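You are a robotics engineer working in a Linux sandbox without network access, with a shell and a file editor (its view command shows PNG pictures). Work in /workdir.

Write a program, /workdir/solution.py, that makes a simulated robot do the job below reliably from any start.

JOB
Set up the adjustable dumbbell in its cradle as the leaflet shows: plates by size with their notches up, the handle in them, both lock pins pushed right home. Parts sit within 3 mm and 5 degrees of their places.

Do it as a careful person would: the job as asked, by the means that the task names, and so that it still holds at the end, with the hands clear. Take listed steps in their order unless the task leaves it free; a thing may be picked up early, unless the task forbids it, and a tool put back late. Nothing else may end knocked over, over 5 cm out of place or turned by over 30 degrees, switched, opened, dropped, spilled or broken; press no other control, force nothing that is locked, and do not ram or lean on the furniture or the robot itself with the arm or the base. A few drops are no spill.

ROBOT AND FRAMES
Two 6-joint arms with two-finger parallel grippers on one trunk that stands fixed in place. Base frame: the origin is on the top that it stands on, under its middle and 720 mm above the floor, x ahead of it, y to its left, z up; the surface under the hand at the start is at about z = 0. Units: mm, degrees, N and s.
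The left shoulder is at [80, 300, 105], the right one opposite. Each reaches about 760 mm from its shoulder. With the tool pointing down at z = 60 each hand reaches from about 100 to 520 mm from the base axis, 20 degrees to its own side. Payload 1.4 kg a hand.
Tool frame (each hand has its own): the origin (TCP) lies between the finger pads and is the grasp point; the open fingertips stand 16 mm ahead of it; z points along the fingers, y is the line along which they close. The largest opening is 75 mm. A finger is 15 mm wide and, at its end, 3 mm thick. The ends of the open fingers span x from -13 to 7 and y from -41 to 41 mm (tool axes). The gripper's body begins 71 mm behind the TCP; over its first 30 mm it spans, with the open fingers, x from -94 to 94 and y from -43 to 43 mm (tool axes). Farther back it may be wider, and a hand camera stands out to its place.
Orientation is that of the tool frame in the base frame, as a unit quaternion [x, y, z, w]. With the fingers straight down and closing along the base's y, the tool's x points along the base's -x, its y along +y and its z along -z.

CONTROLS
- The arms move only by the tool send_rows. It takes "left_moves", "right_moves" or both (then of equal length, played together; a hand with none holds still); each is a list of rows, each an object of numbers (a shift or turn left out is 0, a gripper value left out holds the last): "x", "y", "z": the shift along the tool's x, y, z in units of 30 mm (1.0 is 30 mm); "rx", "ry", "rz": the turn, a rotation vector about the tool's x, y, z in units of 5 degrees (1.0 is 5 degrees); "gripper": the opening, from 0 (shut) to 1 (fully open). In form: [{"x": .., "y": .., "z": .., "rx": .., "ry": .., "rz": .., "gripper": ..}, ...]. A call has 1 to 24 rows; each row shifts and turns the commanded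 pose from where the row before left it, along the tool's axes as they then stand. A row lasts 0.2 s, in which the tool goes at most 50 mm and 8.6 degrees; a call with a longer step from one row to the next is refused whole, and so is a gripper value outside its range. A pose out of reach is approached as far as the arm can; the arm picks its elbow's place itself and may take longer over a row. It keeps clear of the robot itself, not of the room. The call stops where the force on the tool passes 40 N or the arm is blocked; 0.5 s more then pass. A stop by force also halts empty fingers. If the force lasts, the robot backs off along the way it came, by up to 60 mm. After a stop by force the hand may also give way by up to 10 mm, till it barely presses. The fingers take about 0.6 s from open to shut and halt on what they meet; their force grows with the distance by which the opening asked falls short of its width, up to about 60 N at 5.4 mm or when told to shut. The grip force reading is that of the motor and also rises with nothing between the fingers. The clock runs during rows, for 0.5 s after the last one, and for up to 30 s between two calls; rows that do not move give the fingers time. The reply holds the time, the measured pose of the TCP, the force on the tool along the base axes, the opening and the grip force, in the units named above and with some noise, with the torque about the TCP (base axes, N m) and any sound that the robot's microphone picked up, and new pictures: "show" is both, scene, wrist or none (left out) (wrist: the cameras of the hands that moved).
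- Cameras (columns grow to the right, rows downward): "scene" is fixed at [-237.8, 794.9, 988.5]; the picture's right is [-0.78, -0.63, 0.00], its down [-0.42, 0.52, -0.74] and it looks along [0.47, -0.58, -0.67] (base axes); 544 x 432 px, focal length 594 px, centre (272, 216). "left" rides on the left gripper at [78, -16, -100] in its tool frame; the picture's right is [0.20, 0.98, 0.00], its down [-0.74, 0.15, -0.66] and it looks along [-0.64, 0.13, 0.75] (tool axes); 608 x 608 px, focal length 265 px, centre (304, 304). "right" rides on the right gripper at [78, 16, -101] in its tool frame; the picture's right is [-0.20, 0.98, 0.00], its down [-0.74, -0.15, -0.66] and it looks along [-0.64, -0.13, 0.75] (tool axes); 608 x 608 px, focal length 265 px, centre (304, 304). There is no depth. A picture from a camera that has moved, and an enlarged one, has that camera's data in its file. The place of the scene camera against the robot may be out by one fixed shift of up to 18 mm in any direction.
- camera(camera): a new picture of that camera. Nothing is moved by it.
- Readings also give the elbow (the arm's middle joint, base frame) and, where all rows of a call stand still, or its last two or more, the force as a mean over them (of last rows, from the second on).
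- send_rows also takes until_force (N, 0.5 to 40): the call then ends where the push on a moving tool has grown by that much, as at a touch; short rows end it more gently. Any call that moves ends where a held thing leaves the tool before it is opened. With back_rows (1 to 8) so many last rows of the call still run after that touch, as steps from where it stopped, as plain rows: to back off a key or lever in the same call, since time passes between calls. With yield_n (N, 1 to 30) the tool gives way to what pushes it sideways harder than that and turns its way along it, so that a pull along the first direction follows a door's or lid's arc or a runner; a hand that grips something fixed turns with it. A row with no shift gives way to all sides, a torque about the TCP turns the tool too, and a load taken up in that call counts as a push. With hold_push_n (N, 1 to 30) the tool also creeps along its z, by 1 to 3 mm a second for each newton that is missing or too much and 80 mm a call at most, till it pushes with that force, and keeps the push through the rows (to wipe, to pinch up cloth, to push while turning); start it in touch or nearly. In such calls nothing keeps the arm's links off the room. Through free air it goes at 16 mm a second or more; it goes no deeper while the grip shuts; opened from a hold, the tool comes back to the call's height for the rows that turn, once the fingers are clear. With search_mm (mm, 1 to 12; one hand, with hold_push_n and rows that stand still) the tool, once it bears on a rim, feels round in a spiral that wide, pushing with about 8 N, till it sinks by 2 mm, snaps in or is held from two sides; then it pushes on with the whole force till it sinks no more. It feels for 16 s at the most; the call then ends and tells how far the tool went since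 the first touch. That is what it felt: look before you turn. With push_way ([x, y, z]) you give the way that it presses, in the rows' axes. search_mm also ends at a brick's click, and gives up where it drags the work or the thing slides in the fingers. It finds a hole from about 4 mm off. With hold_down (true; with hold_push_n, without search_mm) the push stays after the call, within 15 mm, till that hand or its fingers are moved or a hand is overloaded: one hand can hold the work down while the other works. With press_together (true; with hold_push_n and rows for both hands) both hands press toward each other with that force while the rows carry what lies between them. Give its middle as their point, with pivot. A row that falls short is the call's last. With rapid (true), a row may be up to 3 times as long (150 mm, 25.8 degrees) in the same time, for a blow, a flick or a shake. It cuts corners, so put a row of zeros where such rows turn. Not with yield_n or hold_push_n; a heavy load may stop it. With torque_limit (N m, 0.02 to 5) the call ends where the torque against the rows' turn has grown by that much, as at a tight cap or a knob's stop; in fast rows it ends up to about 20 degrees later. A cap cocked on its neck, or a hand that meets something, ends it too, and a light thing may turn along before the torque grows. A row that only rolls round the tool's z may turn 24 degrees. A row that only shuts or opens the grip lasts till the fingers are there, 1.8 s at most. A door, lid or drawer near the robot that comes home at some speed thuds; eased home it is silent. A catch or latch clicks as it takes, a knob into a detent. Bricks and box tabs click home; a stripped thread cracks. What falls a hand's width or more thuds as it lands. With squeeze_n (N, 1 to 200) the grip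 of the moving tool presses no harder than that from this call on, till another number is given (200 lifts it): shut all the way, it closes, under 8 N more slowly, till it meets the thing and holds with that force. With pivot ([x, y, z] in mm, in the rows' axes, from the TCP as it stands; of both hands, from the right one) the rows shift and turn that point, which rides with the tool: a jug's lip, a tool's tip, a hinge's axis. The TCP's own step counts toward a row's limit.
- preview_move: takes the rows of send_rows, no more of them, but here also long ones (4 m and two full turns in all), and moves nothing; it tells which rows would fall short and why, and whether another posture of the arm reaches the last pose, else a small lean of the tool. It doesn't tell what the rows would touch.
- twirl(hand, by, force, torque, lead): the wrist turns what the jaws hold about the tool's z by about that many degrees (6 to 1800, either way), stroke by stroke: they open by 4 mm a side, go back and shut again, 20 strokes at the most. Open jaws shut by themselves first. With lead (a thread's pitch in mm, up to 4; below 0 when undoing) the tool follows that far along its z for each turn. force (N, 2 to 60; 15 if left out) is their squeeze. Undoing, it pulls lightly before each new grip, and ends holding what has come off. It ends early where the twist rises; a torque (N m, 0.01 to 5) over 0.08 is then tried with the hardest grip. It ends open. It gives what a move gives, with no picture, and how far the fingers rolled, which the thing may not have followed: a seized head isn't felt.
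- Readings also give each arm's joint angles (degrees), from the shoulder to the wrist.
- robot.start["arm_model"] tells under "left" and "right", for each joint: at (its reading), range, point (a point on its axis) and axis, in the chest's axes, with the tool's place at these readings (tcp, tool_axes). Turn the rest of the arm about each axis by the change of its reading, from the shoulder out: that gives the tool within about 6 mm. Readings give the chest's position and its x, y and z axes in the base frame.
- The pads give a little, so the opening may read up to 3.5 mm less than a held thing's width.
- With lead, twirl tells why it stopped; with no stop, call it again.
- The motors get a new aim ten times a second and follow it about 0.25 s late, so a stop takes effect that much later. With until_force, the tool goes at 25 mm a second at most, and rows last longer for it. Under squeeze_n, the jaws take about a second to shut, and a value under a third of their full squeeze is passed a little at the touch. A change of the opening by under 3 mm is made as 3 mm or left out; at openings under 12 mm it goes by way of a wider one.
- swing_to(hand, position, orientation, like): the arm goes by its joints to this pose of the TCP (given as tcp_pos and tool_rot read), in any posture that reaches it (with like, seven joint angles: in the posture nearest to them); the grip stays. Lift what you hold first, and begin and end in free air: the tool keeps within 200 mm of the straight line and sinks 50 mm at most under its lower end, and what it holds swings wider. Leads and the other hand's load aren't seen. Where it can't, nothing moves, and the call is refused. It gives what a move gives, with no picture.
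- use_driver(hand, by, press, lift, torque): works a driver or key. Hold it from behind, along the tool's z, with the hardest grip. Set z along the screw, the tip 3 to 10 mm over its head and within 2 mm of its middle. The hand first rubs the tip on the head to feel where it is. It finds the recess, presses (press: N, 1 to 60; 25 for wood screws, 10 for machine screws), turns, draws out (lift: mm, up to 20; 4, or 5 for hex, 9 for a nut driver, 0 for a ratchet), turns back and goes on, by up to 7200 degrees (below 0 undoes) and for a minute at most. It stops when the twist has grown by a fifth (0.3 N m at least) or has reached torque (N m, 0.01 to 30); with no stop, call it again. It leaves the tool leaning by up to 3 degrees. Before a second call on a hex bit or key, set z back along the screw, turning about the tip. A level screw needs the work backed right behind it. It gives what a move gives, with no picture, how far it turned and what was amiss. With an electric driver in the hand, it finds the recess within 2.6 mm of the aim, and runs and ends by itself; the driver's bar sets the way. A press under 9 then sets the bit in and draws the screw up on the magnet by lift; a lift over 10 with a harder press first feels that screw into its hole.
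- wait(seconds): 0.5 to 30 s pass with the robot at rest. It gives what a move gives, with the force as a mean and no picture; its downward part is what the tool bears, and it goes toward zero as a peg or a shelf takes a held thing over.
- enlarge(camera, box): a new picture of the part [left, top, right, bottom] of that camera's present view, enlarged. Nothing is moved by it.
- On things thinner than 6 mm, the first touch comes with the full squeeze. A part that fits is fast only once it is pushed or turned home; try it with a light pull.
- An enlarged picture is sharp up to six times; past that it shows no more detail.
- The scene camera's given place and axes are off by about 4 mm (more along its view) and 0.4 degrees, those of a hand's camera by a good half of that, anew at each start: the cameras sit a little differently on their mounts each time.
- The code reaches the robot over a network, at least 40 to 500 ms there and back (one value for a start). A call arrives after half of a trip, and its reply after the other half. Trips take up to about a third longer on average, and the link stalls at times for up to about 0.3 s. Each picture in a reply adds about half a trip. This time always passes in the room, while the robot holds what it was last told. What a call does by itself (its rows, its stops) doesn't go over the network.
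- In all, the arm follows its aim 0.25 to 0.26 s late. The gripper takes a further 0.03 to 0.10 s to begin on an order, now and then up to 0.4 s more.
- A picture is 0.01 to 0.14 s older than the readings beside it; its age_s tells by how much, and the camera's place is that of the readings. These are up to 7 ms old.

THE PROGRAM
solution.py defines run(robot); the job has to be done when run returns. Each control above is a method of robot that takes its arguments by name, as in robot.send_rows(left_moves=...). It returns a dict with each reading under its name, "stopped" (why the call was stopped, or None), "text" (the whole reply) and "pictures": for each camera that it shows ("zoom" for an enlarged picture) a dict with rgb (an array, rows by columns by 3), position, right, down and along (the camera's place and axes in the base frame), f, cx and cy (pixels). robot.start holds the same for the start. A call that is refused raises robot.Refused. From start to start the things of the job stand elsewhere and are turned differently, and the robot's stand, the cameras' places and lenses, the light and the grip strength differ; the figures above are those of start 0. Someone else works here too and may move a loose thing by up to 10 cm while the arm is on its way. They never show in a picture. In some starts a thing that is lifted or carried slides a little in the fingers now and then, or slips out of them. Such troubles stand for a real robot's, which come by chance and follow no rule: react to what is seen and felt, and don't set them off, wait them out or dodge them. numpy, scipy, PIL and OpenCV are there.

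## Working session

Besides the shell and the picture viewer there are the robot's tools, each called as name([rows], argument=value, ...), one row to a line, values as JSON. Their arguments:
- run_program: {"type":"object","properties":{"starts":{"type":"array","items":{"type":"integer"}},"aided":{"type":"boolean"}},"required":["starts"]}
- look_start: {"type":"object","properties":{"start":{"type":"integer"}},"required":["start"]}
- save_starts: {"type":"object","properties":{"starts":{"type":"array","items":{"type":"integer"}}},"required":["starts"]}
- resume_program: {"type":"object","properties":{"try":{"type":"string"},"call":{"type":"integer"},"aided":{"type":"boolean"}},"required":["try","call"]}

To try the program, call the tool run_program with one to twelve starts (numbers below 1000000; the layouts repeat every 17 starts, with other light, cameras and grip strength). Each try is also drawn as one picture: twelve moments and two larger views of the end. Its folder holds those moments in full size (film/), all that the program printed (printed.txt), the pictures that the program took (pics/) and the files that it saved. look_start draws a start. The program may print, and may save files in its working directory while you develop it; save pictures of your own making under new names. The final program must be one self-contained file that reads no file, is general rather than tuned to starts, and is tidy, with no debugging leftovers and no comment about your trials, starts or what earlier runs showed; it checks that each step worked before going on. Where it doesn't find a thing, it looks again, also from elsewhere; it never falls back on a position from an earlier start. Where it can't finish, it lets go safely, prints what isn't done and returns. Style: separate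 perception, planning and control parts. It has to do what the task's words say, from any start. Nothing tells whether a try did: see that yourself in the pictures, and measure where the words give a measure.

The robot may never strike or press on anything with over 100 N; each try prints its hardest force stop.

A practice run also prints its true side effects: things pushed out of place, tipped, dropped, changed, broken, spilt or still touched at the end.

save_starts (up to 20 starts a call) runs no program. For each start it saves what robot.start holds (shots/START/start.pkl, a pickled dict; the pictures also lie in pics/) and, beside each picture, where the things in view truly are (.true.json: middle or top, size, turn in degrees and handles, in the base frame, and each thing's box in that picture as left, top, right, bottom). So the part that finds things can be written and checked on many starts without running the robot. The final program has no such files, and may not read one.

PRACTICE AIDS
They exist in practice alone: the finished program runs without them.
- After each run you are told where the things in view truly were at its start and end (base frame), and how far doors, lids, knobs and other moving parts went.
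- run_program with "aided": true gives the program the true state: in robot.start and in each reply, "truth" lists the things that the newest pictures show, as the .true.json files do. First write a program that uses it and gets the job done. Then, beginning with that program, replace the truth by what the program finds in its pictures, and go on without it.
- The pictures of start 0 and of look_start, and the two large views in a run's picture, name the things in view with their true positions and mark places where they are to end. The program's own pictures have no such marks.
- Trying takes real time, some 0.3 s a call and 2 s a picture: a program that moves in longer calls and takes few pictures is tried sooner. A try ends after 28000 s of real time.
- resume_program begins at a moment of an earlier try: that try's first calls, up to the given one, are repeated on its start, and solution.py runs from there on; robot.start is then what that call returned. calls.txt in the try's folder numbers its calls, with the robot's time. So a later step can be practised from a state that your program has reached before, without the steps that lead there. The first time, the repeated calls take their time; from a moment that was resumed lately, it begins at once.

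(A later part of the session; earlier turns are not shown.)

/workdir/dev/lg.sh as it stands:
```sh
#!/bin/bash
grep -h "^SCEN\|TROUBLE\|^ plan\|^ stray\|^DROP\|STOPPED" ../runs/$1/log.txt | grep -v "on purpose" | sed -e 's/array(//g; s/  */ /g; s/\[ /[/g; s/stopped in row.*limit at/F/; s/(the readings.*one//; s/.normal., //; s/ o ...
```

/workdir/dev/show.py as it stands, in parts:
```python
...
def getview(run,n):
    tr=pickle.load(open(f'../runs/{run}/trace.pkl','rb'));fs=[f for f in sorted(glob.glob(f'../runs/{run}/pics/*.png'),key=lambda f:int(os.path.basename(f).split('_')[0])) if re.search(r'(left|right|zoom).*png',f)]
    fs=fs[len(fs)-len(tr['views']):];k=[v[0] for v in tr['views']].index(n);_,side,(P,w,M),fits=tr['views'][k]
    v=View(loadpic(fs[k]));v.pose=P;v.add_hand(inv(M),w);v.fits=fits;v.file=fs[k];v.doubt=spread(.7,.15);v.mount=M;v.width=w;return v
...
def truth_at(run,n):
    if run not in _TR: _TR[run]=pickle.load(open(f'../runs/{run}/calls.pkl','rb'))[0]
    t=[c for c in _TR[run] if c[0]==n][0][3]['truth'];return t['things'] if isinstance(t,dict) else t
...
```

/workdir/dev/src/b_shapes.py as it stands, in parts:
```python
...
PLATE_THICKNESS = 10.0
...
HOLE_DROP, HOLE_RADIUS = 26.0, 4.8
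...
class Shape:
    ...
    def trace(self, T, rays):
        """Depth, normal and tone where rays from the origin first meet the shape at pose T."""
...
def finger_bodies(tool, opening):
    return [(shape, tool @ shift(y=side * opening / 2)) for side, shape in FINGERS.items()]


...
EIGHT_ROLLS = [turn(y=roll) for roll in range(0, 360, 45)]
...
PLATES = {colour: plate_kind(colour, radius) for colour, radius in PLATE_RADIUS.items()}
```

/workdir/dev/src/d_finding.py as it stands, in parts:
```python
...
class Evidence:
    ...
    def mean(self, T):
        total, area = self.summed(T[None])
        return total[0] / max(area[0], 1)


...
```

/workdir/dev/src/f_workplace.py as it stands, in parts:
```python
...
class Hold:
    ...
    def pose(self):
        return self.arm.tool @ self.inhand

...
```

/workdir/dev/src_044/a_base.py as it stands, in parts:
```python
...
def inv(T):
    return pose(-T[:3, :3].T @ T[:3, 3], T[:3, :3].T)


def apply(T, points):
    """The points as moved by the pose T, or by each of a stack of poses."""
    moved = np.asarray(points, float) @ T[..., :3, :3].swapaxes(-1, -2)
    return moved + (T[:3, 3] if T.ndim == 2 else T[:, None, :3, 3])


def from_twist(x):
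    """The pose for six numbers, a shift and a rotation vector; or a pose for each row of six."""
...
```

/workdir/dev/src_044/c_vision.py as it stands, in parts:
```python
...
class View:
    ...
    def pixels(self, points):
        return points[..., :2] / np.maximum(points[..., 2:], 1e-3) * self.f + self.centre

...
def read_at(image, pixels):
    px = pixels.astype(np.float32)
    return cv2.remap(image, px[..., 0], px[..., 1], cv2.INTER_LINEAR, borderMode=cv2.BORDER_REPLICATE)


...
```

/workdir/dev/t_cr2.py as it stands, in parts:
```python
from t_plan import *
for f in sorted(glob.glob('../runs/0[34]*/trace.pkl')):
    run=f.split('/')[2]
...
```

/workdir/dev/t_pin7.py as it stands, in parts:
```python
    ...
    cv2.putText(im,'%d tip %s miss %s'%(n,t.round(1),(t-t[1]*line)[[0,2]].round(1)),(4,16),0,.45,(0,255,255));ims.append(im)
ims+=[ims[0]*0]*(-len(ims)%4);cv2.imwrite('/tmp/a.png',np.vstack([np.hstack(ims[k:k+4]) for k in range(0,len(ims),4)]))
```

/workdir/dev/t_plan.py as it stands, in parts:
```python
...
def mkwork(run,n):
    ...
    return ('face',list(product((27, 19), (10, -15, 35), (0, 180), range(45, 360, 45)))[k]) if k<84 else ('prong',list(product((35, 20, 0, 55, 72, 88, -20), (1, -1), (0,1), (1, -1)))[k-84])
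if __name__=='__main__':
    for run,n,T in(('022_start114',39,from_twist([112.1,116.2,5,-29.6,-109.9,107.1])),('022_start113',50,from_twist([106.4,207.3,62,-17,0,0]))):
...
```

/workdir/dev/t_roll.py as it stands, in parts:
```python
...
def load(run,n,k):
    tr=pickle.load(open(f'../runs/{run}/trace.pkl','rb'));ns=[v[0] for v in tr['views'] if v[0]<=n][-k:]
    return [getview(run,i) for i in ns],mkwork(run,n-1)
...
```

```bash
cd /workdir/dev; grep -v "orient\|found\|^left\|^time" ../runs/045_start543/log.txt | sed -e 's/array(//g; s/  */ /g; s/\[ /[/g; s/stopped in row//; s/the commanded pose is now the measured one//' | grep "STOPPED" | cut -c1-220 | sed -n '2,12p'; ./lg.sh 045_start544 | head; python3 - <<'E'
import pickle,numpy as np
calls,st=pickle.load(open('../runs/045_start543/calls.pkl','rb'))
for c in calls:
    if 140<=c[0]<=152 and 'right_moves' in c[2]: print(c[0],len(c[2]['right_moves']),c[3]['right_tcp_pos'],c[3]['right_joint angles'],c[3]['right_elbow'],c[3]['stopped'] and c[3]['stopped'][:50])
print(st['arm_model']['right']['range'])
calls,st=pickle.load(open('../runs/045_start544/calls.pkl','rb'))
t=[c for c in calls if c[0]==521][0][3]['truth'];t=t['things'] if isinstance(t,dict) else t
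for x in t: print(x['name'],x['centre'],x.get('tilt'))
E
ls ../runs/045_start543/film/ | head -20
```

```text
 go 142 r [-59. -402. 140.] err [-21.6 -9.9 21.6 71.2 29.5 -145.2] F [-0.1 -0.7 -0.5] w 26.7 STOPPED  5 (right hand): the arm was blocked;  q [-66. -11. 118. 72. 55. 75.]
 go 144 r [-59. -402. 140.] err [-27.3 3.8 23.8 64.6 30.5 -136.4] F [-0.2 -0.7 0.8] w 26.7 STOPPED  5 (right hand): the arm was blocked;  q [-65. -9. 116. 76. 57. 65.]
 go 146 r [-59. -402. 140.] err [-29.1 9.6 23.8 60.3 29.3 -129.1] F [-0.4 -0.8 -0.2] w 26.7 STOPPED  4 (right hand): the arm was blocked;  q [-63. -8. 114. 77. 58. 57.]
 go 168 r [-71. -266. 171.] err [-0. 0. -82.7 0. 0. 0. ] F [0.7 -0.6 -1.3] w 26.7 STOPPED out of reach q [6. -63. 158. 26. 95. 6.]
 go 170 r [-71. -266. 171.] err [-0. 0.2 -82.3 -0. 0. 0. ] F [0.1 -0.6 -0.3] w 26.7 STOPPED out of reach q [6. -63. 158. 26. 95. 6.]
 go 172 r [-71. -266. 171.] err [0.3 -0.4 -82.1 0. -0.1 -0. ] F [1. -0.5 -0.2] w 26.7 STOPPED out of reach q [6. -63. 158. 26. 95. 6.]
 go 174 r [-71. -266. 172.] err [-0.1 0.7 -81.6 -0.1 -0.3 -0.1] F [0.1 0.1 -0.2] w 26.7 STOPPED out of reach q [7. -63. 158. 26. 96. 6.]
 go 176 r [-71. -265. 172.] err [-0. 0.1 -82. -0. 0. 0. ] F [0.1 -0.5 -0.5] w 26.7 STOPPED out of reach q [7. -63. 158. 26. 96. 6.]
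 go 178 r [-71. -265. 172.] err [-0. 0. -81.9 0. -0. 0. ] F [1.5 0.2 -1.5] w 26.7 STOPPED out of reach q [7. -63. 158. 26. 96. 6.]
 go 180 r [-71. -265. 172.] err [0.1 0. -81.8 -0. -0.1 -0. ] F [-0.3 -1.1 0.3] w 26.7 STOPPED out of reach q [7. -63. 158. 26. 96. 6.]
 go 182 r [-70. -265. 172.] err [-0. -0.5 -81.7 -0. 0. -0.2] F [1. -0.5 0.6] w 26.7 STOPPED out of reach q [7. -63. 158. 26. 96. 6.]
SCENARIO {'1': ('late', (30, 40, 115, 0, -8, 0)), 'handle': ('late', (-75, 10, 108, 0, 0, 4))}
DROP 245 [28. 124. 175. 0. -7. -0.]
 stray 257 black plate 3 ([177.1, 123.7, 52. , 0.5, 45. , -1.1]), [0.02, 1. , -0. ]), 'up', [0.71, -0.01, 0.71]), 'true-est [-4.1 1.3 3. ] y-91.0 t171')
 plan 4 grasp [-40. 0. 31. 0. 110. 0.] 10.0 tool [170. 124. 103. 2. 155. -0.] rest [-10. 265. 52. 0. 45. 0.]
 plan 10 grasp [-39. 0. 35. 0. 125. 0.] 10.0 tool [-13. 266. 104. 0. 170. 0.] rest [-10. 265. 52. 0. 0. 25.]
DROP 382 [-75. 11. 170. -0. -0. 4.]
 stray 396 handle 3 None
 stray 398 handle 4 None
 stray 400 handle 5 None
 stray 402 handle 5 None
140 10 [261.0, -444.5, 106.3] [-68.3, -12.1, 0.0, 132.9, 58.1, 54.1, 89.0] [46.9, -267.1, 363.0] None
141 6 [261.8, -443.9, 160.6] [-68.0, -14.5, 0.0, 122.1, 71.1, 54.2, 89.3] [42.8, -257.0, 360.8] None
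142 24 [264.0, -443.4, 161.5] [-66.4, -10.9, 0.0, 118.3, 71.8, 55.3, 74.8] [48.1, -273.1, 363.9] stopped in row 5 (right hand): the arm was blocked
144 24 [258.7, -429.4, 163.2] [-64.8, -9.4, 0.0, 115.9, 75.9, 56.7, 64.6] [50.1, -278.9, 365.0] stopped in row 5 (right hand): the arm was blocked
146 24 [257.3, -423.4, 163.1] [-63.1, -8.4, 0.0, 114.4, 77.1, 57.8, 57.2] [52.0, -282.9, 365.9] stopped in row 4 (right hand): the arm was blocked
148 24 [256.4, -441.3, 167.8] [-61.3, -13.1, 0.0, 113.2, 73.4, 38.8, -66.5] [41.2, -264.9, 361.9] None
149 5 [256.5, -446.0, 153.6] [-62.6, -14.9, 0.0, 118.4, 70.8, 36.6, -83.3] [38.1, -257.1, 359.9] None
151 9 [270.4, -438.5, 83.0] [-58.8, -13.8, 0.0, 134.3, 48.4, 36.7, -75.3] [38.0, -262.8, 361.1] None
[[-148.0, 173.0], [-88.0, 118.0], [0.0, 0.0], [2.0, 175.0], [-88.0, 88.0], [2.0, 178.0], [-118.0, 118.0]]
large weight plate [351.0, 64.0, 62.0] 135
large weight plate [350.0, 78.0, 62.0] 0
medium weight plate [349.0, 91.0, 62.0] 0
medium weight plate [349.0, 105.0, 62.0] 0
small weight plate [351.0, 133.0, 62.0] 0
small weight plate [350.0, 119.0, 62.0] 0
lock pin [230.0, 268.0, 12.0] 90
large weight plate [351.0, -104.0, 62.0] 0
large weight plate [351.0, -117.0, 62.0] 1
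medium weight plate [350.0, -145.0, 62.0] 0
medium weight plate [349.0, -131.0, 62.0] 0
small weight plate [349.0, -173.0, 62.0] 0
small weight plate [350.0, -159.0, 62.0] 0
lock pin [230.0, -308.0, 12.0] 90
dumbbell handle [353.0, -18.0, 119.0] 4
dumbbell leaflet [654.0, -29.0, 133.0] 0
00_0s.png
01_24s.png
02_51s.png
03_69s.png
04_86s.png
05_110s.png
06_135s.png
07_174s.png
08_207s.png
09_255s.png
10_319s.png
11_359s.png
```

```bash
cd /workdir/dev; export OMP_NUM_THREADS=1; cat > t_cr3.py <<'E'
from t_plan import *
def cases(pat):
  for f in sorted(glob.glob(pat)):
    run=f.split('/')[2]
    try: V=pickle.load(open(f,'rb'))['views']
    except Exception: continue
    for a,b,c in zip(V,V[1:],V[2:]):
        if a[3] and b[3] and not c[3] and a[3][0][0] in PLATES and a[1]==c[1]!=b[1] and c[0]==a[0]+2 and b[3][0][1][2,3]>95:
            v=getview(run,c[0]);w=mkwork(run,c[0]);col=a[3][0][0];T=b[3][0][1];hv=getview(run,b[0])
            t=min([x for x in truth_at(run,c[0]) if 'plate' in x['name']],key=lambda x:np.linalg.norm(np.subtract(x['centre'],[350,-70,0])-T[:3,3]*[1,1,1])+10*abs(x['centre'][2]-T[2,3]))['tilt']
            yield run,c[0],v,w,col,T,finger_bodies(hv.pose@inv(hv.mount),10),t
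if __name__=='__main__':
    ims=[]
    for run,n,v,w,col,T,fing,t in cases('../runs/0[34]*/trace.pkl'):
        if col=='black' or len(ims)<2:
            c=v.pixels(apply(inv(v.pose),T[:3,3]));h=v.f*75/np.linalg.norm(apply(inv(v.pose),T[:3,3]))
            im=cv2.getRectSubPix(np.uint8(255*(v.rgb[:,:,::-1]/255.)**.6),(int(2*h),int(2*h)),tuple(c));im=cv2.resize(im,(280,280));cv2.putText(im,f'{run[:3]}_{run[9:]} {n} t{t}',(4,16),0,.5,(0,255,255));ims.append(im)
    ims+=[ims[0]*0]*(-len(ims)%4);cv2.imwrite('/tmp/a.png',np.vstack([np.hstack(ims[k:k+4]) for k in range(0,len(ims),4)]))
E
python3 -W ignore t_cr3.py
```

```text
(no output)
```

View /tmp/a.png

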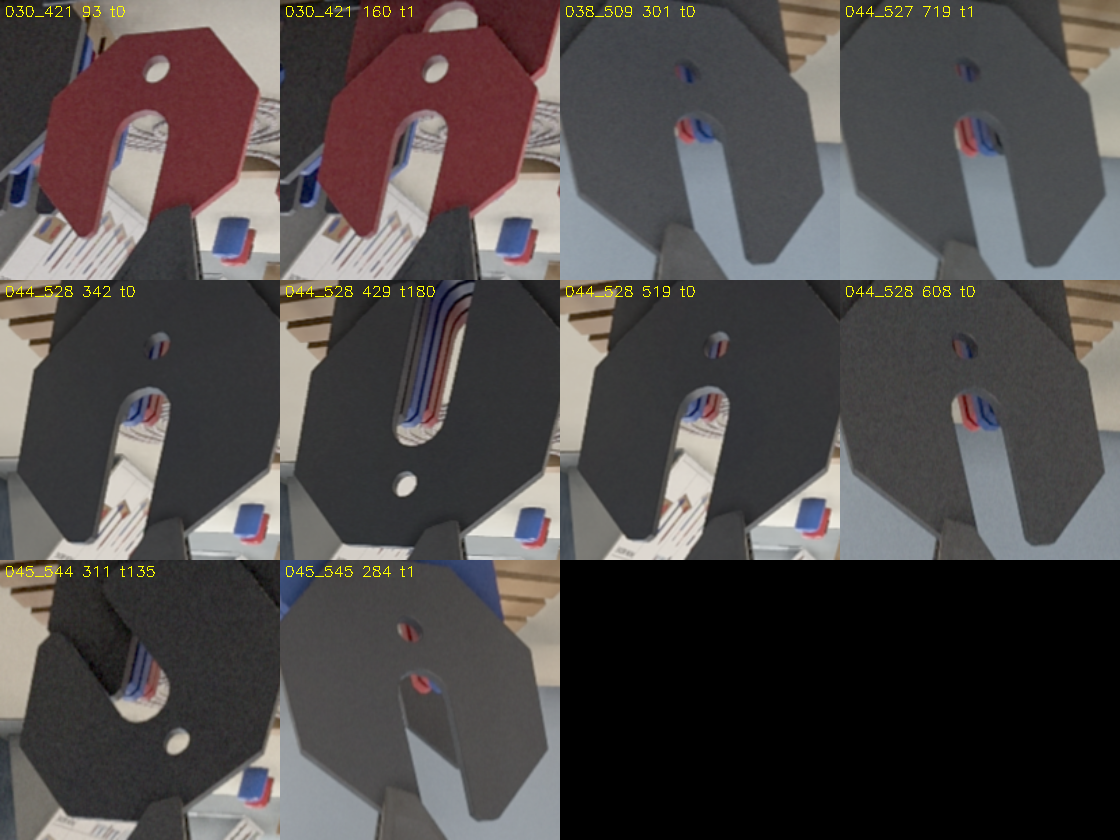

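```bash
cd /workdir/dev; export OMP_NUM_THREADS=1; cat > t_cr4.py <<'E'
from t_cr3 import *
def scores(view,plate):
    face=np.sign(apply(inv(plate),view.pose[:3,3])[1])*PLATE_THICKNESS/2
    gaps=[(x,face,z) for x in(-7,7) for z in(14,18,22,26)]+[(0,face,-HOLE_DROP)]*2
    tones=read_at(view.tone,view.pixels(apply(inv(view.pose)@plate@EIGHT_ROLLS,gaps)))
    return np.minimum(np.linalg.norm(tones-np.median(tones,axis=(0,1)),axis=2),.4).mean(1)
rng=np.random.default_rng(0)
for run,n,v,w,col,T,fing,t in cases('../runs/0[34]*/trace.pkl'):
    s=scores(v,T);P=[scores(v,T@from_twist(rng.standard_normal(6)*[1.5,1,1.5,.5,3,.5])).argmax() for _ in range(100)]
    print(run,n,col,s.round(2),'true',t,'best',45*s.argmax(),np.mean(np.array(P)==s.argmax()))
E
python3 -W ignore t_cr4.py; grep -n "HOLE_RADIUS\|HOLE_DROP" src/b_shapes.py | head -3
```

```text
030_start421 93 red [0.4  0.11 0.07 0.07 0.19 0.06 0.05 0.18] true 0 best 0 1.0
030_start421 160 red [0.4  0.11 0.04 0.08 0.18 0.08 0.06 0.17] true 1 best 0 1.0
030_start422 99 red [0.15 0.05 0.05 0.11 0.4  0.16 0.05 0.03] true 179 best 180 0.99
030_start423 164 red [0.4  0.13 0.05 0.05 0.12 0.04 0.03 0.14] true 1 best 0 1.0
030_start423 225 red [0.4  0.13 0.05 0.06 0.11 0.03 0.05 0.15] true 1 best 0 1.0
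030_start424 112 red [0.4  0.13 0.02 0.06 0.21 0.08 0.04 0.18] true 0 best 0 0.99
030_start424 176 red [0.4  0.15 0.02 0.05 0.17 0.07 0.03 0.15] true 1 best 0 1.0
030_start425 75 red [0.18 0.4  0.16 0.04 0.06 0.12 0.04 0.04] true 45 best 45 1.0
030_start425 118 red [0.4  0.12 0.05 0.06 0.13 0.05 0.04 0.19] true 1 best 0 0.98
030_start427 162 red [0.4  0.11 0.05 0.05 0.19 0.06 0.04 0.17] true 1 best 0 0.99
030_start427 222 red [0.4  0.13 0.04 0.07 0.14 0.07 0.05 0.15] true 1 best 0 1.0
030_start428 92 red [0.4  0.13 0.05 0.05 0.2  0.05 0.05 0.17] true 1 best 0 1.0
030_start428 155 red [0.4  0.15 0.04 0.05 0.13 0.04 0.04 0.15] true 0 best 0 1.0
038_start509 301 black [0.4  0.13 0.04 0.05 0.19 0.11 0.06 0.15] true 0 best 0 1.0
043_start524 51 red [0.4  0.11 0.04 0.06 0.17 0.05 0.03 0.17] true 3 best 0 1.0
044_start526 80 red [0.4  0.17 0.06 0.1  0.2  0.11 0.07 0.15] true 1 best 0 0.97
044_start527 531 blue [0.4  0.11 0.04 0.03 0.13 0.04 0.03 0.15] true 0 best 0 1.0
044_start527 719 black [0.4  0.14 0.04 0.05 0.17 0.1  0.04 0.15] true 1 best 0 1.0
044_start528 342 black [0.38 0.1  0.03 0.04 0.13 0.04 0.05 0.17] true 0 best 0 0.94
044_start528 429 black [0.11 0.03 0.04 0.1  0.32 0.13 0.04 0.04] true 180 best 180 1.0
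044_start528 519 black [0.4  0.11 0.05 0.03 0.12 0.03 0.04 0.15] true 0 best 0 0.97
044_start528 608 black [0.4  0.11 0.05 0.05 0.14 0.06 0.03 0.14] true 0 best 0 0.99
045_start541 207 blue [0.4  0.11 0.05 0.05 0.2  0.06 0.04 0.17] true 0 best 0 0.99
045_start544 311 black [0.09 0.05 0.12 0.36 0.13 0.07 0.12 0.16] true 135 best 135 0.98
045_start545 284 black [0.3  0.13 0.05 0.04 0.15 0.07 0.03 0.1 ] true 1 best 0 0.98
16:HOLE_DROP, HOLE_RADIUS = 26.0, 4.8
150:    return prisms_shape(parts + [(polygon(HOLE_RADIUS - 0.4, 8) - [0, HOLE_DROP], -h - 0.05, h + 0.05, 'black')])
197:HOLE = prisms_shape([(polygon(HOLE_RADIUS, 32), -0.1, 0.1, 'dark_red')])
```

```bash
cd /workdir/dev; python3 - <<'E'
import cv2,numpy as np
a=[cv2.resize(cv2.imread('../runs/045_start543/film/%s.png'%n),None,fx=1.1,fy=1.1) for n in('09_255s','10_319s')]
cv2.imwrite('/tmp/a.png',np.uint8(255*(np.hstack(a)/255.)**.7))
import pickle
calls,st=pickle.load(open('../runs/045_start543/calls.pkl','rb'))
for c in calls:
    if c[0] in(142,144,148):
        print(c[0]);
        for r in c[2]['right_moves'][:8]: print('   ',{k:round(v,2) for k,v in r.items()})
E
sed -n '/go 148\|go 149/,/go 168/p' ../runs/045_start543/log.txt | grep -v orient | sed -e 's/  */ /g; s/\[ /[/g' | cut -c1-150 | head -30
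```

```text
142
    {'x': -0.06, 'y': 0.02, 'z': 0.11, 'rx': 0.26, 'ry': -0.06, 'rz': -0.6, 'gripper': 0.36}
    {'x': 0.03, 'y': 0.0, 'z': 0.01, 'rx': 0.08, 'ry': -0.12, 'rz': -1.15}
    {'x': 0.03, 'y': 0.01, 'z': 0.01, 'rx': 0.08, 'ry': -0.12, 'rz': -1.15}
    {'x': 0.04, 'y': 0.01, 'z': 0.0, 'rx': 0.1, 'ry': -0.1, 'rz': -1.15}
    {'x': 0.04, 'y': 0.02, 'z': 0.0, 'rx': 0.1, 'ry': -0.1, 'rz': -1.15}
    {'x': 0.03, 'y': 0.02, 'z': 0.01, 'rx': 0.11, 'ry': -0.08, 'rz': -1.15}
    {'x': 0.03, 'y': 0.02, 'z': 0.01, 'rx': 0.11, 'ry': -0.07, 'rz': -1.16}
    {'x': 0.03, 'y': 0.02, 'z': 0.01, 'rx': 0.11, 'ry': -0.07, 'rz': -1.16}
144
    {'x': 0.0, 'y': 0.01, 'z': 0.02, 'rx': 0.19, 'ry': -0.12, 'rz': -0.65, 'gripper': 0.36}
    {'x': 0.04, 'y': 0.01, 'z': 0.0, 'rx': 0.11, 'ry': -0.1, 'rz': -1.13}
    {'x': 0.04, 'y': 0.02, 'z': 0.0, 'rx': 0.11, 'ry': -0.09, 'rz': -1.13}
    {'x': 0.03, 'y': 0.02, 'z': 0.01, 'rx': 0.11, 'ry': -0.08, 'rz': -1.13}
    {'x': 0.03, 'y': 0.02, 'z': 0.01, 'rx': 0.11, 'ry': -0.08, 'rz': -1.13}
    {'x': 0.03, 'y': 0.02, 'z': 0.01, 'rx': 0.12, 'ry': -0.06, 'rz': -1.13}
    {'x': 0.03, 'y': 0.03, 'z': 0.01, 'rx': 0.12, 'ry': -0.06, 'rz': -1.13}
    {'x': 0.02, 'y': 0.03, 'z': 0.01, 'rx': 0.12, 'ry': -0.04, 'rz': -1.13}
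148
    {'x': -0.03, 'y': 0.15, 'z': -0.02, 'rx': -0.18, 'ry': 0.1, 'rz': -0.72, 'gripper': 0.36}
    {'x': 0.01, 'y': 0.02, 'z': 0.0, 'rx': -0.13, 'ry': 0.11, 'rz': -1.15}
    {'x': -0.02, 'y': 0.02, 'z': -0.01, 'rx': -0.15, 'ry': 0.1, 'rz': -1.12}
    {'x': -0.02, 'y': 0.02, 'z': -0.01, 'rx': -0.16, 'ry': 0.06, 'rz': -1.12}
    {'x': -0.02, 'y': 0.02, 'z': -0.02, 'rx': -0.16, 'ry': 0.06, 'rz': -1.12}
    {'x': -0.02, 'y': 0.01, 'z': -0.01, 'rx': -0.17, 'ry': 0.05, 'rz': -1.12}
    {'x': -0.02, 'y': 0.01, 'z': -0.01, 'rx': -0.17, 'ry': 0.02, 'rz': -1.12}
    {'x': -0.02, 'y': 0.0, 'z': -0.01, 'rx': -0.17, 'ry': 0.02, 'rz': -1.12}
 go 149 r [-86. -415. 153.] err [-0.3 -2.5 -0.6 -0.6 0.1 -0.2] F [0.5 -1.3 0.5] w 26.7 
 sight 150 red 0.50 145 [-23.9 -387.4 38.9 -2. -1.6 24.1] true-est [-9.1 -4.6 1.1] y115.0 t0
 go 151 r [-74. -410. 83.] err [0.4 0.4 -1.8 0.7 0.3 -0.1] F [0.1 -0.4 1.1] w 26.7 
 sight 152 red 0.51 122 [-24.3 -387.3 40.9 -0.8 0.1 26.5] true-est [-8.7 -4.7 -0.9] y115.0 t0
 go 153 r [-59. -404. 72.] err [-0.3 0.7 -1.5 0.4 0. 0.1] F [-1. -0.3 0.7] w 26.7 
 sight 154 red 0.50 124 [-24.8 -387.5 41.4 -0.5 0.1 26.5] true-est [-8.2 -4.5 -1.4] y115.0 t0
 go 155 r [-52. -401. 65.] err [0.8 -0.2 2.2 -0.6 -0.3 -0.1] F [0.5 0.4 -1. ] w 26.7 
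 grip 157 0 9.7 
 go 158 r [-51. -401. 209.] err [-0.6 2.1 -1.9 0. 0.3 -0.2] F [1.2 1.4 -3.8] w 9.7 
 go 159 r [-40. -265. 112.] err [-1. -1.6 2.8 -0.6 -0. 0.2] F [0.8 -0.1 -1.6] w 9.7 
 sight 160 red 0.43 88 [-12.4 -267.5 85.6 -0.4 1.3 1. ] true-est [-7.6 -0.5 2.4] y90.0 t1
 go 161 r [-40. -265. 87.] err [-0.1 -0.8 0.5 -0.1 -0.3 0.1] F [0. -0.2 -1.6] w 9.7 
 sight 162 red 0.55 87 [-10.5 -267. 60.2 -0.1 -0.1 0.4] true-est [-7.5 -0. 2.8] y90.0 t1
 go 163 r [-40. -265. 75.] err [-0.1 0.1 -3.1 0. 0.9 -0.1] F [-0.6 -0.5 -2.1] w 9.7 
 go 164 r [-40. -265. 63.] err [-0. -0.2 1.7 -0.3 -0.1 0.4] F [0.3 -0.2 -1.6] w 9.7 
 grip 166 27 26.7 
 go 167 r [-73. -266. 86.] err [2.5 -0.2 2.1 0.2 -0.7 0.3] F [-0.6 -0.1 -1.1] w 26.7 
 go 168 r [-71. -266. 171.] err [-0. 0. -82.7 0. 0. 0. ] F [0.7 -0.6 -1.3] w 26.7 STOPPED out of reach q [6. -63. 158. 26. 95. 6.]
```

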